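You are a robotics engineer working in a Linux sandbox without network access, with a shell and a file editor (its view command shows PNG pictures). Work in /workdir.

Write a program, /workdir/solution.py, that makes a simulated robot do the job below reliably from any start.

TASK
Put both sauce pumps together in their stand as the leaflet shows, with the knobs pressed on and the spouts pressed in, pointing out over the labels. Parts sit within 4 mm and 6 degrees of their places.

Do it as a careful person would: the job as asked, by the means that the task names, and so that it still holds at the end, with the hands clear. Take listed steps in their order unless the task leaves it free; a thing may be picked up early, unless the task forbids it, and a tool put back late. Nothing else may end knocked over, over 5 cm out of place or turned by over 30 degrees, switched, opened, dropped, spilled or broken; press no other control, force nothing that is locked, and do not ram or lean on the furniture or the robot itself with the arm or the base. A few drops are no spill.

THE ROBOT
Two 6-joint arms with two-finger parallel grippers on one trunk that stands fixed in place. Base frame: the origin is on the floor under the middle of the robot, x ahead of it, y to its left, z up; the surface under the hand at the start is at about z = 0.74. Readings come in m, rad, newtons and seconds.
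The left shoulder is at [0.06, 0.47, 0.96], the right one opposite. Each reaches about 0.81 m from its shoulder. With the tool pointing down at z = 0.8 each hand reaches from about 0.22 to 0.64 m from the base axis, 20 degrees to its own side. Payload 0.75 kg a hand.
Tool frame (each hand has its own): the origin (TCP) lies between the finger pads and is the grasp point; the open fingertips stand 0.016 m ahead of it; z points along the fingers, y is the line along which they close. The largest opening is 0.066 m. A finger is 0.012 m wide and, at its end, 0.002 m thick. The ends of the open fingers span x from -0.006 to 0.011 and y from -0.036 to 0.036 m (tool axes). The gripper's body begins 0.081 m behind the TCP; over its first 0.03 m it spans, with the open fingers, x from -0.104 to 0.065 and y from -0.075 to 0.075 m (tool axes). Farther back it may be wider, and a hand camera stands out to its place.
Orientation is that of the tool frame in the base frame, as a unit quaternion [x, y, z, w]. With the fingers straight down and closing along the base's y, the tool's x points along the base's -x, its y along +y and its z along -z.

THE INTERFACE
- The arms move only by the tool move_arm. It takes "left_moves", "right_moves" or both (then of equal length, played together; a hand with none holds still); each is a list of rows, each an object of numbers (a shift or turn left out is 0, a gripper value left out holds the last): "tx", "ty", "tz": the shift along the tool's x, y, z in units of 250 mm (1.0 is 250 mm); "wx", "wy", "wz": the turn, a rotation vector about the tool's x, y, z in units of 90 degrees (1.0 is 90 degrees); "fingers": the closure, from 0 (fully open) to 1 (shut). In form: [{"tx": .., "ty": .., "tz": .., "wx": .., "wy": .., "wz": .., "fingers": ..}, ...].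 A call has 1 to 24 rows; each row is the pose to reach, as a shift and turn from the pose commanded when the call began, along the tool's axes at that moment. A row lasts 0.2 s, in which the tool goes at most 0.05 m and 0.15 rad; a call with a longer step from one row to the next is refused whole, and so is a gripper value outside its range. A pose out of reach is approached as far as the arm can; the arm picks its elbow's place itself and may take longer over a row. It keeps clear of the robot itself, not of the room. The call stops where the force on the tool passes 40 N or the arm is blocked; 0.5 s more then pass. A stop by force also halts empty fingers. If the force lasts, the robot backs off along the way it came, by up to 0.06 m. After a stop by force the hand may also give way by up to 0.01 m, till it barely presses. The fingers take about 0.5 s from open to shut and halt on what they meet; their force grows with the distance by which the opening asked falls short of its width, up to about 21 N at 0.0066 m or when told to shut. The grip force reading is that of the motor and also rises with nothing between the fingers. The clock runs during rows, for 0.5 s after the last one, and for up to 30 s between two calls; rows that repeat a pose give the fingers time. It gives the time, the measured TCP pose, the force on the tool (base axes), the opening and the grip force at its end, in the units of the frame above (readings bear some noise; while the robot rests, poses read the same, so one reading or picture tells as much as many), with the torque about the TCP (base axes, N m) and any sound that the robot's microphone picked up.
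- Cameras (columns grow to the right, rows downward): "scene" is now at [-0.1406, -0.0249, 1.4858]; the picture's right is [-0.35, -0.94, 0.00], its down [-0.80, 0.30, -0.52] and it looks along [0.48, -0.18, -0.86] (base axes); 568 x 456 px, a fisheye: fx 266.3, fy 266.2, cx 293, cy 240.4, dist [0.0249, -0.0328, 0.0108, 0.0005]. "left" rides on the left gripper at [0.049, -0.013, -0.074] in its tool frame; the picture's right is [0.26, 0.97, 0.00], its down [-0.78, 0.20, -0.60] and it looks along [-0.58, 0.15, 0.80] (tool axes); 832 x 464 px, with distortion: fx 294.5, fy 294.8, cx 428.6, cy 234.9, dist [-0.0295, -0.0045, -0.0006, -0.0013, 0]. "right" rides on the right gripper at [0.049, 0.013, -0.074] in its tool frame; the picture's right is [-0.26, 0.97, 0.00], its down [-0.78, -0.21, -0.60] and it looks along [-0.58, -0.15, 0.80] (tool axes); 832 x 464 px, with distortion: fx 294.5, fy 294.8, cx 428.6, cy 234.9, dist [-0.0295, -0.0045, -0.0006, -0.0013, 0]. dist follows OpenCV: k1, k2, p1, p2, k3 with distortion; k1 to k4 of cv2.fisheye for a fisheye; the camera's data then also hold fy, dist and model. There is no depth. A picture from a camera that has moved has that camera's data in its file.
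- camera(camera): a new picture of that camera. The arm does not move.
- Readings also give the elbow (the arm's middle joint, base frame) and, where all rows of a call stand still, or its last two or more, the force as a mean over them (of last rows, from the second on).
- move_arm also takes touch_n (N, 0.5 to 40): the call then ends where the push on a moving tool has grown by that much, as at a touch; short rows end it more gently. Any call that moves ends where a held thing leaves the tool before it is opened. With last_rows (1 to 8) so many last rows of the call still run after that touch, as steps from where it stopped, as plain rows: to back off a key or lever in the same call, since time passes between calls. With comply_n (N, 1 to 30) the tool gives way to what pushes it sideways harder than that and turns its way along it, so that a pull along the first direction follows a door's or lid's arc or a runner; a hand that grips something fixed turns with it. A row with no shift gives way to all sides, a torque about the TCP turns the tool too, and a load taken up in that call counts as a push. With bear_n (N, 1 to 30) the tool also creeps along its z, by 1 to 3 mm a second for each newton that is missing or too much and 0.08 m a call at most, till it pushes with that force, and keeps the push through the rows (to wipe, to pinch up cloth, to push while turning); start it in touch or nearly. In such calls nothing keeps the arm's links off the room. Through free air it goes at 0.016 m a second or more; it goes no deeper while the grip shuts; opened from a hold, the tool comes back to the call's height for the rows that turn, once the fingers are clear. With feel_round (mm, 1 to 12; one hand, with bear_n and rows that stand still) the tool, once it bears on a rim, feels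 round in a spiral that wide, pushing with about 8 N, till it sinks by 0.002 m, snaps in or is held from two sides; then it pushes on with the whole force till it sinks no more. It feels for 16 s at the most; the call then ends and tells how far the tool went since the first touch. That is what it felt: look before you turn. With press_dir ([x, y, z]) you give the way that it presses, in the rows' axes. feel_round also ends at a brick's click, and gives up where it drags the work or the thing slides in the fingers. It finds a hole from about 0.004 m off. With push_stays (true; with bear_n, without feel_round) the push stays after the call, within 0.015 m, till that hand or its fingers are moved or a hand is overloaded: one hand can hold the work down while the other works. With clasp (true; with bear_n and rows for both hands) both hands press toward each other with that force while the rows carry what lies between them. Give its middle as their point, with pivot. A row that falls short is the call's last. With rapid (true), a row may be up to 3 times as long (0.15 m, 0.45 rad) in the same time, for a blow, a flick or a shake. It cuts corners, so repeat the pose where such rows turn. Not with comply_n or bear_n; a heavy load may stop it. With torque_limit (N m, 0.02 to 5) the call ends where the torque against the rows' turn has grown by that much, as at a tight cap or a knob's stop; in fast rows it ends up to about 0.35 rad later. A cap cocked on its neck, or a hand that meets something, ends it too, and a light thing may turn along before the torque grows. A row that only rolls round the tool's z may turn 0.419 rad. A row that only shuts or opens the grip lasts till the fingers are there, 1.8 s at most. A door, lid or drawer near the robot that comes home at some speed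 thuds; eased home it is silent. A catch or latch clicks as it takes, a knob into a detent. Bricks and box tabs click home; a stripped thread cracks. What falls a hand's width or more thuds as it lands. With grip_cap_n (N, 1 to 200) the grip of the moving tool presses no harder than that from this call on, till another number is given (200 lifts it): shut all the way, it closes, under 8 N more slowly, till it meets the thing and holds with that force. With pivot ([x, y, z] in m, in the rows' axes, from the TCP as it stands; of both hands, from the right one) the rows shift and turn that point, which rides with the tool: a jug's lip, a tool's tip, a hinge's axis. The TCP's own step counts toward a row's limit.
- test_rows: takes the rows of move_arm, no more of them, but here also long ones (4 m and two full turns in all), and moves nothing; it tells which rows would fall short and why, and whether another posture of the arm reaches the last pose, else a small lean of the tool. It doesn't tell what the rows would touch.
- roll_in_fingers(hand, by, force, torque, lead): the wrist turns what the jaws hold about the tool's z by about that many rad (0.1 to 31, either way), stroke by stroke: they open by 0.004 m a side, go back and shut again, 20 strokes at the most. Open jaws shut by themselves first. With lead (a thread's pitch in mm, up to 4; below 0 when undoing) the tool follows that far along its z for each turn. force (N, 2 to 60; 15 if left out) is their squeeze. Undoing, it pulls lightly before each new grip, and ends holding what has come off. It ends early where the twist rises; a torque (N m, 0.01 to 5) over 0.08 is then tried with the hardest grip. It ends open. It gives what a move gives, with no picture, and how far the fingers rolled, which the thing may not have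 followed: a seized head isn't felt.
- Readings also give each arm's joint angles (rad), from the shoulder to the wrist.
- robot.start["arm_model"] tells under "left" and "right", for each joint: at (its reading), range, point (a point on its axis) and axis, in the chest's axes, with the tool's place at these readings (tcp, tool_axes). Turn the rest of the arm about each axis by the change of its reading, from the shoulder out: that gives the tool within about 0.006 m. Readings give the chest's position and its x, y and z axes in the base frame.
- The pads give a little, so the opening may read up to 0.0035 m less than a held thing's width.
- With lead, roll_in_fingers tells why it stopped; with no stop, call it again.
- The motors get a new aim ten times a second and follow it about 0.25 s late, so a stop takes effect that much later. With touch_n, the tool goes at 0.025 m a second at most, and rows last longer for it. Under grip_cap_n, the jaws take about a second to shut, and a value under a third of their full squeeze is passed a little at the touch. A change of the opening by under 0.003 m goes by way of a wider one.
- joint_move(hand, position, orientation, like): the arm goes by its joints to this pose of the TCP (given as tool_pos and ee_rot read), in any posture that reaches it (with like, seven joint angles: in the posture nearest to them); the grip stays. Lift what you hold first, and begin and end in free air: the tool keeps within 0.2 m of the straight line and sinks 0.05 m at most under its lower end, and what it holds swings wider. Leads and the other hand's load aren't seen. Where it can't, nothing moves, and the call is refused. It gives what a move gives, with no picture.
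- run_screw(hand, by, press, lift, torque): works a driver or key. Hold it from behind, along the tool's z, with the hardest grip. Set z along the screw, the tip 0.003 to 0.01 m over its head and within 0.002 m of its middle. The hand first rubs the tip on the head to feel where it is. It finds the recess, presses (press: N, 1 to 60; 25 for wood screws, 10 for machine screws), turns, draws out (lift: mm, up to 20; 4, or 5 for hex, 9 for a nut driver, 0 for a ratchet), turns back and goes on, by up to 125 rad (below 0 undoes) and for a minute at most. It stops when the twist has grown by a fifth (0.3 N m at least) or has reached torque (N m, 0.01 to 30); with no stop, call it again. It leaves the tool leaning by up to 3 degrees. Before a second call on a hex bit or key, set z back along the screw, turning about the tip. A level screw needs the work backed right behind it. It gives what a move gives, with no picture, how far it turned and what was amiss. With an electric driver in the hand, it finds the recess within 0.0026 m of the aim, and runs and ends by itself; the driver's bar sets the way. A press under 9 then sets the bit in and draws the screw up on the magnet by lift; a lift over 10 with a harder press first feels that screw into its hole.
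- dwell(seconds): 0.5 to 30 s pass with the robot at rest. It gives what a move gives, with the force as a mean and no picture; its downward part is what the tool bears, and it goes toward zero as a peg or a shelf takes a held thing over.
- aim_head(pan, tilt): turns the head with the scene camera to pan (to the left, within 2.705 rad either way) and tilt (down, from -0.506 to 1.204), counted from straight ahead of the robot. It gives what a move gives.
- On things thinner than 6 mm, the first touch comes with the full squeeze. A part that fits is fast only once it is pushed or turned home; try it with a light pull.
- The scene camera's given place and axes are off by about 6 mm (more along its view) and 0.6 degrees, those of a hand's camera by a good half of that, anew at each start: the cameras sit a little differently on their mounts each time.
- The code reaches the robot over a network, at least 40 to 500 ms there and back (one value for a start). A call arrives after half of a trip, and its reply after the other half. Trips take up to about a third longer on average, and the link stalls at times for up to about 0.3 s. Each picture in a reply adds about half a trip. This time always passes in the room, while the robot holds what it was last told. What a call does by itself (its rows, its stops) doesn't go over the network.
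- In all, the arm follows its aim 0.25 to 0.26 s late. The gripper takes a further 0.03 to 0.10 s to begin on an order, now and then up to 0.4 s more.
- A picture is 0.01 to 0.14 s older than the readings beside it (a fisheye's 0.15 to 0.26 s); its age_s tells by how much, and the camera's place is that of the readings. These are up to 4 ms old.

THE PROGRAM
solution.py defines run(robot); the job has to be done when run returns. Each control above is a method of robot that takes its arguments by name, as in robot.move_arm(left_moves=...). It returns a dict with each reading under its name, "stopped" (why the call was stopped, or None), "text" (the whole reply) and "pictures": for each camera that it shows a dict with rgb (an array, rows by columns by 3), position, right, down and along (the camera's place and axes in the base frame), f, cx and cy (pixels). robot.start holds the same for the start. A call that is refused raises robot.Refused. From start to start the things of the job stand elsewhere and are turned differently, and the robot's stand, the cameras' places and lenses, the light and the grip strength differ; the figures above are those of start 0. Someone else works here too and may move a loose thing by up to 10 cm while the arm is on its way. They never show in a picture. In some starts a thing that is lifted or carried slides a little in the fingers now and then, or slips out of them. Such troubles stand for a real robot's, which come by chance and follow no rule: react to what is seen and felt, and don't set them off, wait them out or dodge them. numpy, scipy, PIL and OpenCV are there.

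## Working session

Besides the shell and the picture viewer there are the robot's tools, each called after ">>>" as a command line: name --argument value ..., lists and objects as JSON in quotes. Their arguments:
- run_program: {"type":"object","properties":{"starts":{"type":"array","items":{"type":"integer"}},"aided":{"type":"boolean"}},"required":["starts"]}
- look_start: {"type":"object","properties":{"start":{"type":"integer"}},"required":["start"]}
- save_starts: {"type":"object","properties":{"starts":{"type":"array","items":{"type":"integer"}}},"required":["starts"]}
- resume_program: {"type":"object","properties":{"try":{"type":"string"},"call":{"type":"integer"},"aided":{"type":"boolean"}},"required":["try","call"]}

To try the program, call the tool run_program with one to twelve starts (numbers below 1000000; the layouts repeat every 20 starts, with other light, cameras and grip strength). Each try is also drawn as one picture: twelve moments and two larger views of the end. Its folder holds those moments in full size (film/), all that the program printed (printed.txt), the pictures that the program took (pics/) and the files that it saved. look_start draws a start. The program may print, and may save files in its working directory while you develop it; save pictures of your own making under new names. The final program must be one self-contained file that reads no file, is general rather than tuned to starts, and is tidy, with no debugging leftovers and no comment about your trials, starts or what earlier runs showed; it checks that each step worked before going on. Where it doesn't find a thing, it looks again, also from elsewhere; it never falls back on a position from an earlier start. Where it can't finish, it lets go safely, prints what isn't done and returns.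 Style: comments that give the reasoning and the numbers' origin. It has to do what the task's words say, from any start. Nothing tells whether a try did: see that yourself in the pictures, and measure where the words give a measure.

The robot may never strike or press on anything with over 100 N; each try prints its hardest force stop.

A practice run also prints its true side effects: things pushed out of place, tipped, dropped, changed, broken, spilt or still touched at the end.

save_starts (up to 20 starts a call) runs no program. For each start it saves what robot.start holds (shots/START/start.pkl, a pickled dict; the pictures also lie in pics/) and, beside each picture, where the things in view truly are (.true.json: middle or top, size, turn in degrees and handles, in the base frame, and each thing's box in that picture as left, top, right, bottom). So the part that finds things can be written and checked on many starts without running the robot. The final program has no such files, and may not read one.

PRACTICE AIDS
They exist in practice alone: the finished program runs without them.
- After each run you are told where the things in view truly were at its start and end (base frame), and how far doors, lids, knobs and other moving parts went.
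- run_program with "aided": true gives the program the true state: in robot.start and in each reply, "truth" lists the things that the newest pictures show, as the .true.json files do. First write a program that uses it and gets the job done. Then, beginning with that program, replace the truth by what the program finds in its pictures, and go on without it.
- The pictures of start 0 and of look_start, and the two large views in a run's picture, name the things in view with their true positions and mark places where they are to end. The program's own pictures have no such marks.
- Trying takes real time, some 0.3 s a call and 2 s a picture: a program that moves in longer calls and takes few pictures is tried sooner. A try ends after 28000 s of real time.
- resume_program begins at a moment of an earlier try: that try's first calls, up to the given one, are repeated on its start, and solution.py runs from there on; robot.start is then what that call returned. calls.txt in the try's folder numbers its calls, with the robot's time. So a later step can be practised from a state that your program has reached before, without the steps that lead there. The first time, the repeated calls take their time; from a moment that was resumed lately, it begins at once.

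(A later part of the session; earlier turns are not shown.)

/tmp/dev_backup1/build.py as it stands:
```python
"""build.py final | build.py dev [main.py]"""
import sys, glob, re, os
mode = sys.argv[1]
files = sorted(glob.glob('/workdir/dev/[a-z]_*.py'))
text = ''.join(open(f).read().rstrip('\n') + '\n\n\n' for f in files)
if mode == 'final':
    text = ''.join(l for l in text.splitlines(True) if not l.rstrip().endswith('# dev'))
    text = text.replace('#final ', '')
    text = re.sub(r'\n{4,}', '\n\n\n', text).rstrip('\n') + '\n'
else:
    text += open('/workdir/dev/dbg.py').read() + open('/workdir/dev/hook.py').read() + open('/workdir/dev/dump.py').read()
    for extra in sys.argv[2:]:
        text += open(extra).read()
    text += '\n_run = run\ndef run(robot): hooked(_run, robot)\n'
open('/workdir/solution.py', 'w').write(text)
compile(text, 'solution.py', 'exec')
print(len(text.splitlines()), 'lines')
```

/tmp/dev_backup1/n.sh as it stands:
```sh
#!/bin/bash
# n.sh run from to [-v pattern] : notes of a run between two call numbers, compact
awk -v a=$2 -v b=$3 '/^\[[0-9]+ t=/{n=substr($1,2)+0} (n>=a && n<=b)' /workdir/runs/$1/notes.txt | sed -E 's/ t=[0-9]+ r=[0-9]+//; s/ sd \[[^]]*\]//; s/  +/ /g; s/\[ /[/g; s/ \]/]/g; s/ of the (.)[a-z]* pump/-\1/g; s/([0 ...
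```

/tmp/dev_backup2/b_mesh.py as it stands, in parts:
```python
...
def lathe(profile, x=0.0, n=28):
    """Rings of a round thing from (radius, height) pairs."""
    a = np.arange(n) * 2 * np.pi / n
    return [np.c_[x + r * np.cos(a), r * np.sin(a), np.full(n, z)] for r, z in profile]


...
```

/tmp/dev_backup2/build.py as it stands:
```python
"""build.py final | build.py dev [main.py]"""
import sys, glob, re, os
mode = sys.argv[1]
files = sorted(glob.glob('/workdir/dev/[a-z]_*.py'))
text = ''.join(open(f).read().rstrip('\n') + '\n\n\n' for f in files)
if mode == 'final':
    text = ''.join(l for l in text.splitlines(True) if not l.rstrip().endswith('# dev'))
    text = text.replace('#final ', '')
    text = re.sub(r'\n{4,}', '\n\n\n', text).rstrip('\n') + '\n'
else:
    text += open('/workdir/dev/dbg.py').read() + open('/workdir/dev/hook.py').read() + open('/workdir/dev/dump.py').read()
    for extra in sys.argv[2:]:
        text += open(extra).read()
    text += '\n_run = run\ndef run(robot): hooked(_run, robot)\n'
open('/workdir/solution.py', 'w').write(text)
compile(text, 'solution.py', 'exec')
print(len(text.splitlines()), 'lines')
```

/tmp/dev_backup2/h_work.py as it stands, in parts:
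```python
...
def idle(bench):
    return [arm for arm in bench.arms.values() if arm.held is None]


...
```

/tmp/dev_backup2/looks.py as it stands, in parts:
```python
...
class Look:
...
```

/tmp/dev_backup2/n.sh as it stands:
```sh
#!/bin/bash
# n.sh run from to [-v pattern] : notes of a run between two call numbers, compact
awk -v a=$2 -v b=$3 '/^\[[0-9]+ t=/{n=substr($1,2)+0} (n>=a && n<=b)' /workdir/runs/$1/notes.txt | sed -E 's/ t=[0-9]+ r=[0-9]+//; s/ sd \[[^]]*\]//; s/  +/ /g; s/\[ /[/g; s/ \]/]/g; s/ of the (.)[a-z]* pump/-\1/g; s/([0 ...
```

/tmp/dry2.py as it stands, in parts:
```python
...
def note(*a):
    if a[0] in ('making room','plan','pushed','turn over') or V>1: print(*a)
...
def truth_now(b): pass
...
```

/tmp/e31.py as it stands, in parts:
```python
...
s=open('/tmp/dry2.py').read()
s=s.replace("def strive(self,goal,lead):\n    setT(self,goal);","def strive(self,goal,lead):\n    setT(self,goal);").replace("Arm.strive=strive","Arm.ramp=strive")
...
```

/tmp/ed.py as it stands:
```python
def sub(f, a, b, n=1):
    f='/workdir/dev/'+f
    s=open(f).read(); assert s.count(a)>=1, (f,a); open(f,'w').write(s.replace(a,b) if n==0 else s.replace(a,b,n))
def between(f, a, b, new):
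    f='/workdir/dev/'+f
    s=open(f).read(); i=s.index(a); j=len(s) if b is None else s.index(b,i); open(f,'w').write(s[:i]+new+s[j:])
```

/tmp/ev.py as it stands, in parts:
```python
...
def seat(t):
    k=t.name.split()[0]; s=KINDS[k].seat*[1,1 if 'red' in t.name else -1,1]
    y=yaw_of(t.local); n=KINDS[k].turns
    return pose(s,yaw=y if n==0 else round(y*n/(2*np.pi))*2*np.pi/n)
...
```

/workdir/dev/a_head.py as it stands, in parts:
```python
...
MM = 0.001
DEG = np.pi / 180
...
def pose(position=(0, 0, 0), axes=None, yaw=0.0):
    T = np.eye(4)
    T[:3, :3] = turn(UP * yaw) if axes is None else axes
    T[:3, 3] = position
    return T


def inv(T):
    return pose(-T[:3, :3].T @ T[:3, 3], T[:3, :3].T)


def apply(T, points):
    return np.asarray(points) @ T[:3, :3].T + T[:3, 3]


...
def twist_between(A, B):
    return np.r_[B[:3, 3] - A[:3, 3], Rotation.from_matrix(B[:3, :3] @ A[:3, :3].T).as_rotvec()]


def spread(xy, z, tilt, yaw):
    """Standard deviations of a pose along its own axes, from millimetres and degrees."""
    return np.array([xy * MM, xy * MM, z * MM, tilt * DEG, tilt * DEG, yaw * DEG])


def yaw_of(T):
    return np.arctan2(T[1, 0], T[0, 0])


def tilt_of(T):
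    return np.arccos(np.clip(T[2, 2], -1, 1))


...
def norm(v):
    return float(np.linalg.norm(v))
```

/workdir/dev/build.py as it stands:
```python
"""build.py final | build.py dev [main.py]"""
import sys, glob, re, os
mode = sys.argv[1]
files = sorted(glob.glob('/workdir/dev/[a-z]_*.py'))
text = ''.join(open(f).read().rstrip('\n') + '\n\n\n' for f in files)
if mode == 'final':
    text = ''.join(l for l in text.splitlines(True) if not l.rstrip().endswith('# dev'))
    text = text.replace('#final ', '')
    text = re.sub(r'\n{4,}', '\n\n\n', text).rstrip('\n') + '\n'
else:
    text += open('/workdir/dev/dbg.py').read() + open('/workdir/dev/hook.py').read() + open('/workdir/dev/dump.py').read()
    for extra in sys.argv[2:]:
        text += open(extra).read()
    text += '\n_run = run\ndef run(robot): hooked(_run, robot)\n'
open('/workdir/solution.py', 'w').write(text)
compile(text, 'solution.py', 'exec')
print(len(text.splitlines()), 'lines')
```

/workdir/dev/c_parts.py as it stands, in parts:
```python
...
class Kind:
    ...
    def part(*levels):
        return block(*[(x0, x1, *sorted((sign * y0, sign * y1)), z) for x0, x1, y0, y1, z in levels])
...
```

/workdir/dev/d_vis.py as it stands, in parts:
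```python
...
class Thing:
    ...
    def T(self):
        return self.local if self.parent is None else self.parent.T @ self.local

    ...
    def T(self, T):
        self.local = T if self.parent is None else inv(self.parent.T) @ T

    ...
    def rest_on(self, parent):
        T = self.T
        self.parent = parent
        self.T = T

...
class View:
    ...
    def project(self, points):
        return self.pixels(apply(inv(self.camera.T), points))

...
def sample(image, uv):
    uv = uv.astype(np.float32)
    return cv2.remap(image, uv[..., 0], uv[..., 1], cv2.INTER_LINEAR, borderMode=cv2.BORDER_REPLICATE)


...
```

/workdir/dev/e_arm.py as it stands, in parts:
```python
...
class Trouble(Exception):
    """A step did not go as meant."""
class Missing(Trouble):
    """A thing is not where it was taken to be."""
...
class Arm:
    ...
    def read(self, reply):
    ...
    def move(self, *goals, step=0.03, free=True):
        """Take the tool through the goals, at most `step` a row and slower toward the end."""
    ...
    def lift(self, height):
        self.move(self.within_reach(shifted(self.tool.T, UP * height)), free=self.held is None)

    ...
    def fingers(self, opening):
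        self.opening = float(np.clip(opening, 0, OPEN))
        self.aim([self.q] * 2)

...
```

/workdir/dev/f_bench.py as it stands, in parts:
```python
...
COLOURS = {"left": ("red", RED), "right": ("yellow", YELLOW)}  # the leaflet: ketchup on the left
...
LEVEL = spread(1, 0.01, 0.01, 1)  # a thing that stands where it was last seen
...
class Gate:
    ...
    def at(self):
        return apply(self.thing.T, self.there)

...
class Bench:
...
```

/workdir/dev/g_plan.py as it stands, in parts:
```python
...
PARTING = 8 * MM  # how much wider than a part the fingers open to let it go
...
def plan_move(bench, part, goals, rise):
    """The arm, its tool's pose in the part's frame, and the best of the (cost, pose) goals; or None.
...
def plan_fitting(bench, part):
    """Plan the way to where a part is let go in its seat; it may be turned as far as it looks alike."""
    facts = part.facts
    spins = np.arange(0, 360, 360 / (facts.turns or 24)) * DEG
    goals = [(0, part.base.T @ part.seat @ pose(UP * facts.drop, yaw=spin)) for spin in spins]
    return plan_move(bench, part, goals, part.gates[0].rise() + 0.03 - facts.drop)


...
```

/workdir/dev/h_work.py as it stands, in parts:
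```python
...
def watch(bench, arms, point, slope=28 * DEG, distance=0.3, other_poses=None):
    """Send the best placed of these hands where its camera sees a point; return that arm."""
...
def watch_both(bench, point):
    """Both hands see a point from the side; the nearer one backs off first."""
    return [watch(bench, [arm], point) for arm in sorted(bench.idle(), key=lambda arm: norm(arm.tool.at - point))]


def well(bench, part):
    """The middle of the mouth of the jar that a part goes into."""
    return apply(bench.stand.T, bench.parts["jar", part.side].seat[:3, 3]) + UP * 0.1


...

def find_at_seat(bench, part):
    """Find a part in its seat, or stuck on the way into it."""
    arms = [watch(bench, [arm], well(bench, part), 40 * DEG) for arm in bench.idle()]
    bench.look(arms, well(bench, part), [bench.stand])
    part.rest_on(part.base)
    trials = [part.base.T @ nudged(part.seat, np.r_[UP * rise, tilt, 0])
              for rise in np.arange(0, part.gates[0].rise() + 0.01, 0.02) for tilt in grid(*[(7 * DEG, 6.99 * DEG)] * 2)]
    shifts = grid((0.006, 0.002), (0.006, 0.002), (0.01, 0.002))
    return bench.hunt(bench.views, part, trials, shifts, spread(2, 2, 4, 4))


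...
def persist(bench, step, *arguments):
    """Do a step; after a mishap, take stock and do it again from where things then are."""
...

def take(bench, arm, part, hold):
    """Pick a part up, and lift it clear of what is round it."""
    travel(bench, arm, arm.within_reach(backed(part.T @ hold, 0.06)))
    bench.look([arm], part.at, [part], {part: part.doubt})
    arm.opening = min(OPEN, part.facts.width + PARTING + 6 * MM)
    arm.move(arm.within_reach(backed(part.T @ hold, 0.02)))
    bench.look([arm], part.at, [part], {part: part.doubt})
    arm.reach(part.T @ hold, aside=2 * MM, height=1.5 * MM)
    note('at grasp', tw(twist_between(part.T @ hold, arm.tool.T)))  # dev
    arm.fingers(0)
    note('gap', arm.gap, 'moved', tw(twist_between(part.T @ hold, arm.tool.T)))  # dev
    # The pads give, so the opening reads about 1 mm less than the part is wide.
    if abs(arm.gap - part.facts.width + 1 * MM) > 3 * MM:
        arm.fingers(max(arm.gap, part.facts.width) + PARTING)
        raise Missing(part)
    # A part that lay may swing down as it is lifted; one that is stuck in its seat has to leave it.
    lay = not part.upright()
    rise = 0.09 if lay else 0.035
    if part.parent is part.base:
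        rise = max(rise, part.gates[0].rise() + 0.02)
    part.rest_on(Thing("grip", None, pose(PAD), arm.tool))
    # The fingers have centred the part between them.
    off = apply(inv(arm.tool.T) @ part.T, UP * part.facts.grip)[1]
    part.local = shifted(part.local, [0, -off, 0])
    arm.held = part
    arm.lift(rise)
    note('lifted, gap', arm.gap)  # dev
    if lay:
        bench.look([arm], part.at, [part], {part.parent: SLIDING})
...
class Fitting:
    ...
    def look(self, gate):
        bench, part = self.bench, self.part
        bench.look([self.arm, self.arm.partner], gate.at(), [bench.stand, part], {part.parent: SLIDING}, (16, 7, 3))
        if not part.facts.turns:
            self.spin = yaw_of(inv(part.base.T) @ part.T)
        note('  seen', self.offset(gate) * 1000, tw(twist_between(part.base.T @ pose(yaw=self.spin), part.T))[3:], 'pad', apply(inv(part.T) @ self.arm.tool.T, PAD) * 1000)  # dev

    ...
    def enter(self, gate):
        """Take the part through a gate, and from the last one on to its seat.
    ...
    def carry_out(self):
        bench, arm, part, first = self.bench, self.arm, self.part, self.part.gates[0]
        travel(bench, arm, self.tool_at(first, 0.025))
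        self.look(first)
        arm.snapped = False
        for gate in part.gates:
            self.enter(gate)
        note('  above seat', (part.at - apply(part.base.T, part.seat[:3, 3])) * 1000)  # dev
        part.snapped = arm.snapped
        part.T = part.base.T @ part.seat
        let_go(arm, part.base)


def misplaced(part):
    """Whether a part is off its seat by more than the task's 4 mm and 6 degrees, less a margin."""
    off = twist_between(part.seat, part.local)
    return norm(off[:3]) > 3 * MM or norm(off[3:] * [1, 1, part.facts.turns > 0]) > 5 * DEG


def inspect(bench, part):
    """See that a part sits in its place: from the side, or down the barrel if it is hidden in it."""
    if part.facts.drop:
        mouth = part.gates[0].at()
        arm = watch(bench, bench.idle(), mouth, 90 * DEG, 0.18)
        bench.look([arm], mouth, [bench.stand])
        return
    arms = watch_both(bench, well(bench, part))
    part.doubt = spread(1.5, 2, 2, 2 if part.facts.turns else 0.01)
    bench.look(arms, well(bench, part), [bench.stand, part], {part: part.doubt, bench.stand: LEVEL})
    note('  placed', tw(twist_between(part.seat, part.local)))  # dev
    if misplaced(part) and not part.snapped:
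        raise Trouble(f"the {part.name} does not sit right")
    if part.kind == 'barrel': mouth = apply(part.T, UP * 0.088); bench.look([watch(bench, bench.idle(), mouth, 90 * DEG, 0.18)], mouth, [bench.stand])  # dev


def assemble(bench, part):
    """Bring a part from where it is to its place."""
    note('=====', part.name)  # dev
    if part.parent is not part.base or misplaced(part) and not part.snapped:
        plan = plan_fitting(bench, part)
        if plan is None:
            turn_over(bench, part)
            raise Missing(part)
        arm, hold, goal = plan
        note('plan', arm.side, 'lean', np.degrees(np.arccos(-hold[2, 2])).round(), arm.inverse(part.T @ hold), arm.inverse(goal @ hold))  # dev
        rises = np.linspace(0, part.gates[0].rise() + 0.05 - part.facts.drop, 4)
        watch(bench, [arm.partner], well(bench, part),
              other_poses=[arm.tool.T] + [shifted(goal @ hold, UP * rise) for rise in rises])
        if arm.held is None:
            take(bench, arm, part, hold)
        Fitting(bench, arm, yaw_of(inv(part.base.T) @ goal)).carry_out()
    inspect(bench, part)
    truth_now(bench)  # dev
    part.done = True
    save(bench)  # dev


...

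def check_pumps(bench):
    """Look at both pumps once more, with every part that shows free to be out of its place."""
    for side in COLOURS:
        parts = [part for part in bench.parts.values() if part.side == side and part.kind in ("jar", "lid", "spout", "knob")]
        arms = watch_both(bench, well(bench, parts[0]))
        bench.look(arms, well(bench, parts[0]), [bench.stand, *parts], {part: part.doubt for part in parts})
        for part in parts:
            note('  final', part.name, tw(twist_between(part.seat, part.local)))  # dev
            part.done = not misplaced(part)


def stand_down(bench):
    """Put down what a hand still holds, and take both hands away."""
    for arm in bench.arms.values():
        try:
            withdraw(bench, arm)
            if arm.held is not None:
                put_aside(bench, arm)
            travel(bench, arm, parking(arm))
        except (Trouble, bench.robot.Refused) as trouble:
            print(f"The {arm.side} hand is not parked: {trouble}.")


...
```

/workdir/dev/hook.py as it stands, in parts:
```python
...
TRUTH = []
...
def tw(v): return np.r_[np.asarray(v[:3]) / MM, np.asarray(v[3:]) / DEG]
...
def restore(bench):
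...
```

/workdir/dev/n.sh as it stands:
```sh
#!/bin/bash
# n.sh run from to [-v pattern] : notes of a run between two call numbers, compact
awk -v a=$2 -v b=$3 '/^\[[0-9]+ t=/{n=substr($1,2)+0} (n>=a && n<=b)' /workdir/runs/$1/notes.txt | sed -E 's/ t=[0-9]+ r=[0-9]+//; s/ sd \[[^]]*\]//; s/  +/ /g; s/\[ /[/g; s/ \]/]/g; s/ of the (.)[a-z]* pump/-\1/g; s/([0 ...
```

```bash
cd /workdir; cat dev/b_mesh.py; sed -n 140,290p dev/d_vis.py
```

```text
# ---------------------------------------------------------------------------
# Shapes. Every thing is a set of skins, each stretched over a stack of rings.
# ---------------------------------------------------------------------------

GREY, BLUE, RED, YELLOW, BLACK, STEEL, WHITE = range(7)


class Mesh:
    """Four-sided faces and the edges between them, from (colour, rings in mm) pairs.

    Rings run anticlockwise and are stacked up the outside and down the inside."""

    def __init__(self, *skins, crease=32 * DEG, grain=2.5 * MM):
        quads, normals, colours, ends, sides = [], [], [], [], []
        for colour, rings in skins:
            a = np.asarray(rings, float) * MM
            b = np.roll(a, -1, axis=1)
            q = np.stack([a[:-1], b[:-1], b[1:], a[1:]], axis=2)
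            n = unit(np.cross(q[:, :, 2] - q[:, :, 0], q[:, :, 3] - q[:, :, 1]))
            quads.append(q.reshape(-1, 4, 3))
            normals.append(n.reshape(-1, 3))
            colours.append(np.full(n.shape[0] * n.shape[1], colour))
            ends += [np.stack([a[:-1], a[1:]], 2), np.stack([a[1:-1], b[1:-1]], 2)]
            sides += [np.stack([n, np.roll(n, 1, axis=1)], 2), np.stack([n[:-1], n[1:]], 2)]
        self.quads, self.normals, self.colours = map(np.concatenate, (quads, normals, colours))
        self.ends = np.concatenate([e.reshape(-1, 2, 3) for e in ends])
        self.sides = np.concatenate([s.reshape(-1, 2, 3) for s in sides])
        self.crease = (self.sides[:, 0] * self.sides[:, 1]).sum(1) < np.cos(crease)
        self.corners = self.quads[:, 0]
        self.middle = (self.corners.min(0) + self.corners.max(0)) / 2
        self.radius = np.linalg.norm(self.quads - self.middle, axis=2).max()
        # Points all over the skins, `grain` apart, for keeping clear of things.
        points = []
        for a, b, c, d in self.quads:
            u, v = (np.linspace(0, 1, int(max(norm(p - q), norm(r - s)) / grain) + 2)[:, None]
                    for p, q, r, s in ((a, b, c, d), (a, d, b, c)))
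            points.append(((a + u * (b - a))[:, None] * (1 - v) + (d + u * (c - d))[:, None] * v).reshape(-1, 3))
        points = np.concatenate(points)
        self.cloud = points[np.unique(np.round(points / grain * 1.4), axis=0, return_index=True)[1]]


def lathe(profile, x=0.0, n=28):
    """Rings of a round thing from (radius, height) pairs."""
    a = np.arange(n) * 2 * np.pi / n
    return [np.c_[x + r * np.cos(a), r * np.sin(a), np.full(n, z)] for r, z in profile]


def slab(profile, y=0.0, n=4):
    """Rings of a rounded rectangle from (half length, half width, corner radius, height)."""
    return [[(sx * (hx - r) + r * np.cos(a), y + sy * (hy - r) + r * np.sin(a), z)
             for k, (sx, sy) in enumerate([(1, 1), (-1, 1), (-1, -1), (1, -1)])
             for a in (k + np.linspace(0, 1, n)) * np.pi / 2] for hx, hy, r, z in profile]


def block(*levels):
    """Rings of a closed block from (x0, x1, y0, y1, height) rectangles."""
    rings = [np.array([(x1, y1, z), (x0, y1, z), (x0, y0, z), (x1, y0, z)]) for x0, x1, y0, y1, z in levels]
    return [np.tile(rings[0].mean(0), (4, 1))] + rings + [np.tile(rings[-1].mean(0), (4, 1))]


def pipe(path, radius, square_to, n):
    """Rings of a pipe along a path that never runs in the direction `square_to`."""
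    path = np.array(path, float)
    ahead = unit(np.gradient(path, axis=0))
    first = unit(np.cross(square_to, ahead))
    a = np.arange(n)[:, None] * 2 * np.pi / n
    rings = [p + radius * (np.cos(a) * u + np.sin(a) * np.cross(t, u)) for p, t, u in zip(path, ahead, first)]
    return [np.tile(path[0], (n, 1))] + rings + [np.tile(path[-1], (n, 1))]


        hits = cast(view, things, unit(np.concatenate([ray + o * across for o in offsets])))
        depth, colour, normal, owner = (h.reshape(len(offsets), len(p), *h.shape[1:]) for h in hits)
        distance = np.linalg.norm(p, axis=1)
        # An edge counts if nothing hides it, no finger is beside it, and its two sides differ.
        differ = ((colour[3] != colour[4]) | ((normal[1] * normal[2]).sum(1) < 0.9)
                  | (np.abs(depth[1] - depth[2]) > 4 * MM))
        keep = ((depth[0] > distance - 0.8 * MM) & differ & (colour[1] == colour[3]) & (colour[2] == colour[4])
                & (owner[1:3] == things.index(thing)).any(0))
        if mesh.colours[0] != BLACK:
            keep &= (colour != BLACK).all(0)
        self.edge, self.share = shown[k[keep]], share[keep]
        self.points = apply(inv(T), p[keep])
        self.uv = view.pixels(p[keep])
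        self.normal = unit(view.pixels(ray[keep] + across[keep]) - self.uv)
        self.colours = colour[3:, keep]
        # Expected change of the tints across the edge.
        self.change = np.eye(7)[self.colours[1]][:, 1:5] - np.eye(7)[self.colours[0]][:, 1:5]
        self.weight = np.where(self.colours[0] != self.colours[1], 1.0, 0.35)

    def match(self, reach, count=5):
        """Find the likeliest edges of the picture within `reach` pixels along each normal."""
        steps = np.arange(-reach - 2.5, reach + 3, 0.5)
        uv = self.uv[:, None] + steps[:, None] * self.normal[:, None]
        along = self.normal[:, None, ::-1] * [1.2, -1.2]
        lines = [sample(self.view.image, uv + k * along) for k in (-1, 0, 1)]
        line = sum(lines) / 3
        slope = np.linalg.norm(line[:, 6:-4] - line[:, 4:-6], axis=2)
        slant = np.linalg.norm(lines[2] - lines[0], axis=2)[:, 5:-5] / 2.4
        contrast = np.maximum(slope - 1.5 * slant - 1.0, 0) / (line[:, 5:-5].max(2) + 30)
        tints = sample(self.view.tints, uv)
        change = tints[:, 10:] - tints[:, :-10]
        tinted = self.change.any(1)[:, None]
        agreed = (change * self.change[:, None]).sum(2) / np.maximum(np.abs(self.change).sum(1), 1)[:, None]
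        plain = np.clip(1.2 - 1.5 * np.abs(change[..., :3]).max(2), 0.1, 1)
        # Steel mirrors the blue of the tray that it stands on.
        mirrored = (np.sort(self.colours, axis=0).T == [BLUE, STEEL]).all(1)[:, None]
        fitting = np.where(tinted, np.clip(agreed * 2.2, 0.6 * mirrored, 1), plain)
        score = (contrast / (contrast + 0.04) * fitting * self.view.inside(uv[:, 5:-5], 1))[:, 1:-1]
        before, peak, after = slope[:, :-2], slope[:, 1:-1], slope[:, 2:]
        score *= (peak > before) & (peak >= after)
        offset = steps[6:-6] + 0.25 * (after - before) / np.maximum(2 * peak - before - after, 1e-6)
        best = np.argsort(-score, axis=1)[:, :count]
        self.offsets, self.scores = np.take_along_axis(offset, best, 1), np.take_along_axis(score, best, 1)

    def moved(self, points=None):
        """How far the points now lie along their normals from where they were sampled."""
        points = apply(self.thing.T, self.points) if points is None else points
        return ((self.view.project(points) - self.uv) * self.normal).sum(-1)

    def pull(self, blur):
        """Offset to the matched edge and its weight, shared softly among the candidates."""
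        gaps = self.offsets - self.moved()[:, None]
        shares = self.scores * np.exp(-0.5 * (gaps / blur) ** 2)
        total = shares.sum(1)
        return (shares * gaps).sum(1) / (total + 1e-9), self.weight * total / (total + 0.25)

    def slopes(self):
        """Points in the base frame, and how their offsets change as they shift."""
        points = apply(self.thing.T, self.points)
        now = self.moved(points)
        return points, np.stack([self.moved(points + 1e-5 * e) - now for e in np.eye(3)], 1) / 1e-5

    def support(self):
        """Weight of the points that lie on an edge of the picture, and of all points."""
        gaps = self.offsets - self.moved()[:, None]
        found = (np.minimum(self.scores / 0.35, 1) * np.exp(-0.5 * (gaps / 0.9) ** 4)).max(1)
        return np.array([found @ self.weight, self.weight.sum()])


def find_edges(views, targets, things, reach, **options):
    found = [Edges(view, thing, things + view.hand, **options) for view in views for thing in targets]
    found = [edges for edges in found if len(edges.points)]
    for edges in found:
        edges.match(reach)
    return found


def fit(views, targets, things, free, reaches=(8, 3), expected=None):
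    """Fit the poses in `free` (thing: spread) so that the targets' edges meet the pictures'.

    Each pose is held toward its expected one (by default the one it has) by its spread.
    Returns the matches and the standard deviations that are left."""
    expected = {thing: thing.local for thing in free} | (expected or {})
    stiffness = block_diag(*[t.T[:3, :3] / part ** 2 @ t.T[:3, :3].T
                             for t, both in free.items() for part in (both[:3], both[3:])])
    for reach in reaches:
        found = find_edges(views, targets, things, reach, spacing=3.0 if reach < 5 else 5.0)
        for blur in np.geomspace(reach * 0.6, max(0.7, reach * 0.18), 7):
            H = stiffness.copy()
            g = stiffness @ np.concatenate([
                twist_between(t.T, expected[t] if t.parent is None else t.parent.T @ expected[t]) for t in free])
            for edges in found:
                gap, weight = edges.pull(blur)
                points, slopes = edges.slopes()
                J = np.concatenate([(edges.thing.rides_on(t) - edges.view.camera.rides_on(t))
                                    * np.c_[slopes, np.cross(points - t.at, slopes)] for t in free], axis=1)
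                # Neighbouring points err together, so each counts as less sure than its blur.
                weighted = J.T * weight / (2 * blur) ** 2
                H += weighted @ J
                g += weighted @ gap
            step = np.linalg.solve(H, g).reshape(-1, 6)
            for thing, twist in sorted(zip(free, step), key=lambda pair: -sum(map(pair[0].rides_on, free))):
                thing.T = nudged(thing.T, twist)
    return found, dict(zip(free, np.sqrt(np.diag(np.linalg.inv(H))).reshape(-1, 6)))


def support(found, *things):
    """Share of the things' expected edges that the pictures show, and their weight."""
    seen, total = sum((e.support() for e in found if not things or e.thing in things), np.zeros(2))
    return seen / max(total, 1e-9), total


def search(view, targets, things, mover, poses, width=3.0):
    """Scores of many poses of `mover` (a thing or the camera), which must differ little in turn.

    Edges between colours score by the change of tint across them, others by their contrast."""
    found = [Edges(view, thing, things, spacing=4.0, most=100) for thing in targets]
    points = np.concatenate([apply(e.thing.T, e.points) for e in found])
    if len(points) < 8:
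        return np.zeros(len(poses))
    normal, change, weight = (np.concatenate([getattr(e, name) for e in found]) for name in ("normal", "change", "weight"))
    change = change / np.maximum(np.abs(change).sum(1, keepdims=True), 1)
    tinted = change.any(1)
    tints = cv2.GaussianBlur(view.tints, (0, 0), width / 2)
    shades = cv2.GaussianBlur(np.log(view.image.mean(2) + 25), (0, 0), width / 3)
    moves = np.asarray(poses) @ inv(mover.T)
    if view.camera.rides_on(mover):
        moves = np.linalg.inv(moves)
    scores = []
    for some in np.array_split(inv(view.camera.T) @ moves, len(moves) // 2000 + 1):
        uv = view.pixels(points @ some[:, :3, :3].transpose(0, 2, 1) + some[:, None, :3, 3])
        agreed = ((sample(tints, uv + width * normal) - sample(tints, uv - width * normal)) * change).sum(2)
        across, along = (np.abs(sample(shades, uv + step) - sample(shades, uv - step))
                         for step in (normal * width / 2, normal[:, ::-1] * [width / 2, -width / 2]))
        contrast = (across - along) / (across + along + 0.1)
        scores.append((np.where(tinted, agreed, contrast) * view.inside(uv, 0)) @ weight / weight.sum())
    return np.concatenate(scores)


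def all_shifted(T, shifts):
    poses = np.tile(T, (len(shifts), 1, 1))
    poses[:, :3, 3] += shifts
    return poses


def grid(*ranges):
    """All combinations of values within each (half width, step) of zero."""
    axes = [np.arange(-(half // step), half // step + 1) * step for half, step in ranges]
    return np.stack(np.meshgrid(*axes, indexing="ij"), -1).reshape(-1, len(axes))
```

```bash
cd /workdir; export OMP_NUM_THREADS=1; dev/n.sh 013_start4 640 700 'hand ' | grep -E 'final spout|needed' | cut -c1-150; cat > /tmp/sy.py <<'E'
exec(open('/workdir/dev/looks.py').read())
import re,subprocess
def show(*a): pass
class FB:
    hunt=Bench.hunt
    def __init__(s,L): s.L=L; s.trays={t.name:t for t in L.things if t.name.endswith('tray')}
    def things(s): return s.L.things
    def fixtures(s): return s.L.fixtures
for run in sys.argv[1:]:
    txt=subprocess.run(f"dev/n.sh {run} 0 9999 | awk '/=====/{{k=$3}} /placed/&&k~/spout/{{print k,$1}} /final spout/{{print $3,$1}}'",shell=True,capture_output=True,text=True).stdout
    out=[]
    for k,col,c in re.findall(r'(\w+)-(.) \[(\d+)',txt):
        L=Look(run,int(c)); col=' red' if col=='r' else ' yellow'; part=L['spout'+col]; st=L['stand']
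        y0=yaw_of(inv(st.T)@part.T)/DEG; t0=time.time()
        ok=FB(L).hunt(L.views,part,[part.T@pose(yaw=y) for y in np.arange(-180,180,5)*DEG],np.zeros((1,3)),spread(1.5,2,2,8))
        out.append(f"{c}{col[1]} {y0:.1f}>{yaw_of(inv(st.T)@part.T)/DEG:.1f} {int(ok)} t{tilt_of(part.T)/DEG:.1f}")
    print(run[-6:],' | '.join(out),'%.1fs'%(time.time()-t0))
E
python /tmp/sy.py 013_start4 013_start9 012_start{0,1,2,5,6,7,8}
```

```text
[642] needed stand [0.7 325.8]
[658] needed stand [0.7 1115.2]
[662] needed stand [0.7 1363.4] jar-r [0.7 514.9] lid-r [0.7 321.4] spout-r [0.5 93.4] knob-r [0.8 110.5]
[662] final spout-r [0.3 -0.1 0.7 -0.3 1.1 -0.3]
[666] needed stand [0.7 1307.5] jar-y [0.8 564.2] lid-y [0.7 368.0] spout-y [0.7 132.0] knob-y [0.8 114.2]
[666] final spout-y [0.3 -0.1 0.8 -0.0 -1.4 -0.2]
start4 467r 0.6>0.7 1 t1.4 | 509y -0.4>-0.2 1 t2.0 | 662r -0.3>-13.0 1 t2.0 | 666y -0.1>-0.0 1 t1.1 5.1s
start9 479r 0.2>0.1 1 t1.5 | 504y 0.1>0.1 1 t0.4 | 623r 0.5>3.3 1 t0.3 | 627y 0.1>0.0 1 t0.7 4.7s
start0  4.7s
start1 434r 0.5>0.5 1 t1.3 | 462y 0.6>0.5 1 t0.5 5.0s
start2 462r 1.4>2.3 1 t0.9 | 490y -0.2>-0.1 1 t0.5 5.0s
start5  5.1s
start6 451r -0.2>-0.4 1 t1.8 | 479y 179.9>179.4 1 t1.6 5.1s
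start7 466r 0.8>1.4 1 t1.6 | 494y 0.9>0.8 1 t0.7 4.9s
start8  5.0s
```

```bash
cd /workdir; export OMP_NUM_THREADS=1; cat > /tmp/e32.py <<'E'
exec(open('/tmp/ed.py').read())
sub('h_work.py','''def find_at_seat(bench, part):
    """Find a part in its seat, or stuck on the way into it."""
    arms = [watch(bench, [arm], well(bench, part), 40 * DEG) for arm in bench.idle()]
    bench.look(arms, well(bench, part), [bench.stand])
    part.rest_on(part.base)
''','''def in_barrel(bench, part):
    """Look down the barrel for the ball or the spring; each hides the bright ring that it rests on."""
    mouth = part.gates[0].at()
    bench.look([watch(bench, bench.idle(), mouth, 90 * DEG, 0.18)], mouth, [bench.stand])
    view, radius = bench.views[0], {"ball": 6.3, "spring": 10.5}[part.kind]
    rings = np.array(lathe([(14.7, 88), (12.5, 60), (radius, part.seat[2, 3] / MM)])) * MM
    rim, wall, ring = np.median(sample(view.image, view.project(apply(part.base.T, rings))).mean(2), axis=1)
    note('  ring', round((ring - wall) / (rim - wall), 2))  # dev
    # From the dark wall (0) to the rim (1), a bare ring measures 0.45 to 0.9, a hidden one under 0.25.
    return ring < wall + 0.38 * (rim - wall)


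def find_at_seat(bench, part):
    """Find a part in its seat, or stuck on the way into it."""
    part.parent, part.local = part.base, part.seat
    if part.facts.drop:
        return in_barrel(bench, part)
    arms = [watch(bench, [arm], well(bench, part), 40 * DEG) for arm in bench.idle()]
    bench.look(arms, well(bench, part), [bench.stand])
''')
sub('h_work.py','''def take(bench, arm, part, hold):
    """Pick a part up, and lift it clear of what is round it."""
''','''def grasp(bench, arm, part, hold):
    """Come down on a part, looking at it twice on the way, and close the fingers on it."""
''')
sub('h_work.py','''        raise Missing(part)
    # A part that lay may swing''','''        raise Missing(part)


def take(bench, arm, part, hold):
    """Pick a part up, and lift it clear of what is round it."""
    grasp(bench, arm, part, hold)
    # A part that lay may swing''')
sub('h_work.py','''        for gate in part.gates:
            self.enter(gate)
''','''        try:
            for gate in part.gates:
                self.enter(gate)
        except Trouble:
            # Once it has snapped in, lifting the part would pull the pump apart.
            if not arm.snapped or arm.held is None:
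                raise
''')
between('h_work.py','def misplaced(part):','        plan = plan_fitting(bench, part)\n        if plan is None:\n            turn_over','''def misplaced(part):
    """Whether a part is off its seat by more than the task's 4 mm and 6 degrees, less a margin."""
    off = twist_between(part.seat, part.local)
    askew = part.facts.turns > 0 and abs(off[5]) > 3.5 * DEG
    # A snap shows better than a picture that a part is home.
    return askew or not part.snapped and (norm(off[:3]) > 3 * MM or norm(off[3:5]) > 5 * DEG)


def swivel(bench, part):
    """Turn a part straight that has snapped in askew."""
    plan = plan_move(bench, part, [(0, part.base.T @ part.seat)], 0.02)
    if plan is None:
        raise Trouble(f"no hand can turn the {part.name}")
    arm, hold, _ = plan
    grasp(bench, arm, part, hold)
    turned = part.T @ pose(yaw=-twist_between(part.seat, part.local)[5])
    note('swivel', arm.side, tw(twist_between(part.seat, part.local)))  # dev
    try:
        arm.move(turned @ inv(part.T) @ arm.tool.T, free=False)
    finally:
        part.local = part.seat
        arm.fingers(part.facts.width + PARTING)
    arm.lift(0.04)


def look_over(bench, parts):
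    """Measure from both sides where some parts of one pump are."""
    middle = well(bench, parts[0])
    doubts = {part: spread(1.5, 2, 2, 2 if part.facts.turns else 0.01) for part in parts}
    bench.look(watch_both(bench, middle), middle, [bench.stand, *parts], doubts | {bench.stand: LEVEL})
    for part in parts:
        part.doubt = doubts[part]
        if part.kind == "spout":  # its stem matches however it is turned
            trials = [part.T @ pose(yaw=yaw) for yaw in np.arange(0, 360, 6) * DEG]
            bench.hunt(bench.views, part, trials, np.zeros((1, 3)), spread(1.5, 2, 2, 8))
        note('  placed', part.name, tw(twist_between(part.seat, part.local)))  # dev


def inspect(bench, part):
    """See that a part sits in its place: from the side, or down the barrel if it is hidden in it."""
    if not part.facts.drop:
        look_over(bench, [part])
    elif not in_barrel(bench, part):
        raise Missing(part)
    if misplaced(part):
        raise Trouble(f"the {part.name} does not sit right")


def assemble(bench, part):
    """Bring a part from where it is to its place."""
    note('=====', part.name)  # dev
    if part.snapped and misplaced(part):
        swivel(bench, part)
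    elif part.parent is not part.base or misplaced(part):
''')
between('h_work.py','def check_pumps(bench):','def stand_down','''def check_pumps(bench):
    """Look at both pumps once more, with every part that shows free to be out of its place."""
    for side in COLOURS:
        parts = [bench.parts[kind, side] for kind in ("jar", "lid", "spout", "knob")]
        look_over(bench, parts)
        for part in parts:
            part.done = not misplaced(part)
            if part.snapped and not part.done:
                assemble(bench, part)


''')
E
python /tmp/e32.py
cat > /tmp/t_swivel.py <<'E'

def run(robot):
    bench = Bench(robot); restore(bench)
    for side, yaw in (('left', 14), ('right', -25)):
        part = bench.parts['spout', side]; seat = part.seat
        part.seat = seat @ pose(yaw=yaw * DEG); swivel(bench, part); part.seat = seat; part.local = seat
        look_over(bench, [part]); truth_now(bench); note([(t['name'], t['yaw']) for t in TRUTH[0] if 'spout' in t['name'] or 'lid' in t['name'] or 'stand' in t['name']])
        part.local = seat
    persist(bench, check_pumps)
    stand_down(bench)
E
python dev/build.py dev /tmp/t_swivel.py
```

```text
2030 lines
```

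>>> resume_program --try "013_start4" --call 559 --aided true

```text
start 4: the program ran to its end; ended at 920 s after 2 calls; force stops 0; side effects: none; picture: runs/016_start4/film.png
truly, at the start (base frame, m): pump stand middle [0.571, -0.053, 0.765], turned -119.0 degrees; red jar middle [0.66, 0.3, 0.791], turned -90.0 degrees; pump barrel middle [0.685, 0.225, 0.788], turned -90.0 degrees; valve ball middle [0.465, 0.15, 0.762], turned -90.0 degrees; pump spring middle [0.54, 0.15, 0.762], turned -90.0 degrees; red piston middle [0.629, -0.264, 0.784], turned -92.0 degrees; pump lid middle [0.515, 0.3, 0.756], turned -90.0 degrees; yellow jar middle [0.609, -0.413, 0.791], turned -92.0 degrees; pump barrel middle [0.636, -0.339, 0.788], turned -92.0 degrees; valve ball middle [0.419, -0.256, 0.762], turned -92.0 degrees; pump spring middle [0.494, -0.259, 0.762], turned -92.0 degrees; yellow piston middle [0.675, 0.15, 0.784], turned -90.0 degrees; pump lid middle [0.464, -0.408, 0.756], turned -92.0 degrees; pump spout middle [0.579, 0.218, 0.77], turned -90.0 degrees; red knob middle [0.427, -0.325, 0.756], turned -92.0 degrees; pump spout middle [0.53, -0.328, 0.77], turned -92.0 degrees
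truly, at the end (base frame, m): pump stand middle [0.415, -0.048, 0.765], turned -89.0 degrees; red jar middle [0.414, 0.002, 0.795], turned -89.0 degrees; red piston middle [0.414, 0.003, 0.85], turned -44.0 degrees; pump lid middle [0.414, 0.003, 0.848], turned -89.0 degrees; yellow jar middle [0.417, -0.097, 0.795], turned -89.0 degrees; yellow piston middle [0.417, -0.098, 0.85], turned -117.0 degrees; pump lid middle [0.417, -0.098, 0.848], turned -89.0 degrees; pump spout middle [0.362, 0.002, 0.873], turned -88.0 degrees; red knob middle [0.414, 0.003, 0.894], turned -118.0 degrees; pump spout middle [0.364, -0.1, 0.873], turned -88.0 degrees; yellow knob middle [0.417, -0.098, 0.894], turned -58.0 degrees; sauce pump set parts tray middle [0.526, -0.34, 0.762], turned -92.0 degrees; sauce pump set parts tray middle [0.575, 0.23, 0.762], turned -90.0 degrees
^^^^^^^
  File "solution.py", line 1626, in grasp
    bench.look([arm], part.at, [part], {part: part.doubt})
    ~~~~~~~~~~^^^^^^^^^^^^^^^^^^^^^^^^^^^^^^^^^^^^^^^^^^^^
  File "solution.py", line 1027, in look
    raise Missing(thing)
<run_path>.Missing: the spout of the red pump is not where it was
```

```bash
cd /workdir; dev/n.sh 016_start4 559 700 'hand |truth|all |needed|final|^\[[0-9]+\] [a-z]+-[ry] ' | cut -c1-220 | head -70
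```

```text
 File "solution.py", line 1997, in hooked
 try: f(r)
 ~^^^
 File "solution.py", line 2023, in run
 part.seat = seat @ pose(yaw=yaw * DEG); swivel(bench, part); part.seat = seat; part.local = seat
 ~~~~~~^^^^^^^^^^^^^
 File "solution.py", line 1788, in swivel
 grasp(bench, arm, part, hold)
 ~~~~~^^^^^^^^^^^^^^^^^^^^^^^^
 File "solution.py", line 1626, in grasp
 bench.look([arm], part.at, [part], {part: part.doubt})
 ~~~~~~~~~~^^^^^^^^^^^^^^^^^^^^^^^^^^^^^^^^^^^^^^^^^^^^
 File "solution.py", line 1027, in look
 raise Missing(thing)
<run_path>.Missing: the spout-r is not where it was

[561] cpu 5
```

```bash
cd /workdir; dev/n.sh 016_start4 559 561 | head -8 | cut -c1-200; ls runs/016_start4/*.jpg
```

```text
[561] left hand [-0.2 -1.4 0.5 0.2 0.4 0.1] [0.6 731.4]
[561] spout-r [-0.2 0.7 -0.4 -0.9 -0.1 12.9] [0.1 52.2]
[561] needed spout-r [0.1 52.2]
[561] Traceback (most recent call last):
 File "solution.py", line 1997, in hooked
 try: f(r)
 ~^^^
 File "solution.py", line 2023, in run
runs/016_start4/o0561_look_0.jpg
```

View /workdir/runs/016_start4/o0561_look_0.jpg

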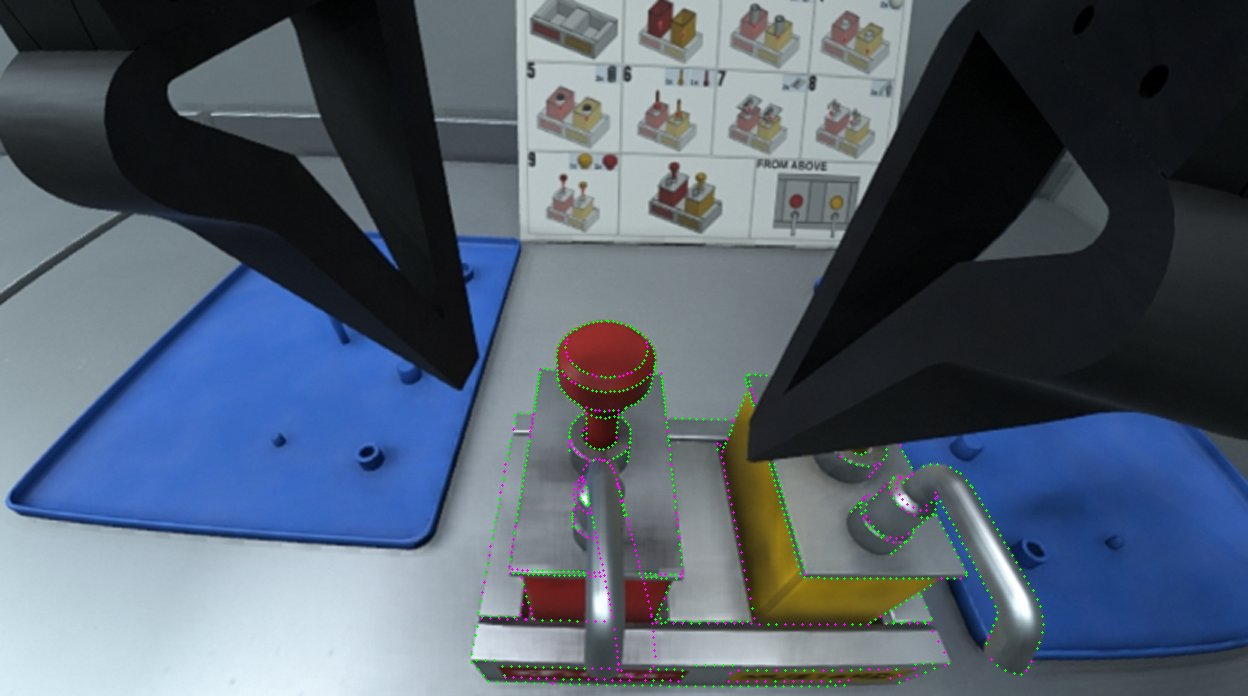

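```bash
cd /workdir; sed -i 's/part.seat = seat @ pose(yaw=yaw \* DEG);/part.done = False; part.seat = seat @ pose(yaw=yaw * DEG);/; s/^        part.local = seat$/        part.local = seat; part.done = True/' /tmp/t_swivel.py; python dev/build.py dev /tmp/t_swivel.py
```

```text
2030 lines
```

>>> resume_program --try "013_start4" --call 559 --aided true

```text
start 4: the program ran to its end; ended at 1077 s after 68 calls; force stops 0; side effects: none; picture: runs/017_start4/film.png
truly, at the start (base frame, m): pump stand middle [0.571, -0.053, 0.765], turned -119.0 degrees; red jar middle [0.66, 0.3, 0.791], turned -90.0 degrees; pump barrel middle [0.685, 0.225, 0.788], turned -90.0 degrees; valve ball middle [0.465, 0.15, 0.762], turned -90.0 degrees; pump spring middle [0.54, 0.15, 0.762], turned -90.0 degrees; red piston middle [0.629, -0.264, 0.784], turned -92.0 degrees; pump lid middle [0.515, 0.3, 0.756], turned -90.0 degrees; yellow jar middle [0.609, -0.413, 0.791], turned -92.0 degrees; pump barrel middle [0.636, -0.339, 0.788], turned -92.0 degrees; valve ball middle [0.419, -0.256, 0.762], turned -92.0 degrees; pump spring middle [0.494, -0.259, 0.762], turned -92.0 degrees; yellow piston middle [0.675, 0.15, 0.784], turned -90.0 degrees; pump lid middle [0.464, -0.408, 0.756], turned -92.0 degrees; pump spout middle [0.579, 0.218, 0.77], turned -90.0 degrees; red knob middle [0.427, -0.325, 0.756], turned -92.0 degrees; pump spout middle [0.53, -0.328, 0.77], turned -92.0 degrees
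truly, at the end (base frame, m): pump stand middle [0.415, -0.048, 0.765], turned -89.0 degrees; red jar middle [0.414, 0.003, 0.795], turned -89.0 degrees; red piston middle [0.414, 0.003, 0.85], turned -44.0 degrees; pump lid middle [0.414, 0.003, 0.848], turned -90.0 degrees; yellow jar middle [0.417, -0.097, 0.795], turned -90.0 degrees; yellow piston middle [0.417, -0.098, 0.85], turned -117.0 degrees; pump lid middle [0.417, -0.097, 0.848], turned -89.0 degrees; pump spout middle [0.362, 0.002, 0.873], turned -89.0 degrees; red knob middle [0.414, 0.003, 0.894], turned -118.0 degrees; pump spout middle [0.365, -0.099, 0.873], turned -90.0 degrees; yellow knob middle [0.417, -0.098, 0.894], turned -59.0 degrees; sauce pump set parts tray middle [0.526, -0.34, 0.762], turned -92.0 degrees; sauce pump set parts tray middle [0.575, 0.23, 0.762], turned -90.0 degrees
```

```bash
cd /workdir; dev/n.sh 017_start4 559 700 'hand |truth|all |needed|final|^\[[0-9]+\] [a-z]+-[ry] ' | cut -c1-220 | head -70
```

```text
[564] reach [0.5 0.7 0.5]
[564] at grasp [0.5 0.7 0.5 -0.0 -0.0 0.1]
[565] gap 0.0136 moved [0.7 0.5 0.6 -0.0 -0.0 0.]
[565] swivel left [0.0 0.1 0.9 0.8 0.7 -13.0]
[573] stand [-0.3 0.1 -0. -0. -0. -0.5] [0.6 317.4]
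[573] hunt spout-r 60 trials [0.7 0.7 0.6 0.4 0.5 0.4 0.4 0.5] [375.5 3.8 849.9] [0.9 13.8]
[573] placed spout-r [0.5 -0.1 0.8 -0.3 -0.5 13.2]
[573] [('pump stand', -89.0), ('pump lid', -89.0), ('pump lid', -89.0), ('pump spout', -75.0), ('pump spout', -88.0)]
[578] reach [0.1 -0.0 -1.0]
[578] at grasp [0.1 -0.0 -1.0 -0.0 -0.1 0.0]
[579] gap 0.0139 moved [-0.0 0.1 -1.1 0.0 0.0 0.0]
[579] swivel right [0.3 -0.0 0.1 1.1 -1.4 25.8]
[587] stand [0.6 0.0 0. 0. -0. 0.3] [0.6 516.7]
[587] hunt spout-y 60 trials [0.7 0.7 0.7 0.5 0.7 0.6 0.4 0.4] [378.5 -97.4 849.5] [1.4 -22.8]
[587] placed spout-y [0.4 -0.3 0.2 0.9 -0.9 -22.6]
[587] [('pump stand', -89.0), ('pump lid', -89.0), ('pump lid', -90.0), ('pump spout', -75.0), ('pump spout', -114.0)]
[591] stand [-0.6 0.1 -0. -0. -0. -0.4] [0.7 480.7]
[591] placed jar-r [-0.3 0.8 0.4 -0.3 -0.2 0.1]
[591] placed lid-r [-0.5 0.5 -0.2 0.0 -0.0 -0.0]
[591] hunt spout-r 60 trials [0.7 0.4 0.5 0.5 0.4 0.3 0.4 0.3] [374.9 4.7 849.8] [0.3 14.2]
[591] placed spout-r [0.3 0.0 0.5 0.5 0.0 13.7]
[591] placed knob-r [0.0 -0.0 0.2 0.3 0.2 -0.]
[591] ===== spout-r
[591] making room
[597] reach [-1.1 -0.6 -0.7]
[597] at grasp [-1.1 -0.6 -0.7 0.1 -0.2 0.1]
[598] gap 0.0136 moved [-1.1 -0.8 -2.2 -0.0 -0.1 0.2]
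[598] swivel right [0.6 0.1 1.0 0.8 -0.2 13.6]
[606] stand [-0.3 1.2 -0. -0. -0. 0.0] [0.7 273.3]
[606] hunt spout-r 60 trials [0.6 0.3 0.4 0.3 0.4 0.4 0.5 0.4] [375.1 4.5 849.5] [0.6 0.7]
[606] placed spout-r [0.3 -0.3 0.1 0.2 -0.3 0.9]
[606] saved state
[610] stand [0.9 -1.3 0. 0. -0. 0.2] [0.7 324.1]
[610] placed jar-y [0.3 0.0 0.2 0.0 0.1 -0.1]
[610] placed lid-y [-0.0 0.0 -0.1 -0.0 -0.5 -0.8]
[610] hunt spout-y 60 trials [0.6 0.6 0.5 0.6 0.4 0.5 0.4 0.4] [378.2 -97.6 849.5] [0.9 -22.1]
[610] placed spout-y [0.2 -0.6 0.3 0.3 -0.5 -21.8]
[610] placed knob-y [-0.1 0.0 0.2 -0.0 0.1 0.]
[610] ===== spout-y
[615] reach [-0.0 -0.4 -0.5]
[615] at grasp [-0.0 -0.4 -0.5 -0.0 -0.1 -0.2]
[616] gap 0.0132 moved [0.1 -0.5 -0.7 -0.0 -0.1 -0.2]
[616] swivel right [0.7 0.3 0.5 1.4 -1.5 -23.9]
[623] stand [0.2 -0.1 0. 0. -0. -0.0] [0.6 323.4]
[623] hunt spout-y 60 trials [0.6 0.6 0.5 0.6 0.4 0.4 0.4 0.6] [379.0 -97.7 849.3] [1.4 0.1]
[623] placed spout-y [0.4 -0.2 0.0 0.8 -1.1 -0.9]
[623] saved state
[627] cpu 72
```

```bash
cd /workdir; rm dev/resume.txt; export OMP_NUM_THREADS=1; python dev/build.py dev; rm -rf /tmp/dev_backup3; cp -r dev /tmp/dev_backup3; df -h /workdir | tail -1; du -sh runs | tail -1
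```

```text
2020 lines
/dev/vda        252G  6.1G   76G   8% /
4.6G	runs
```

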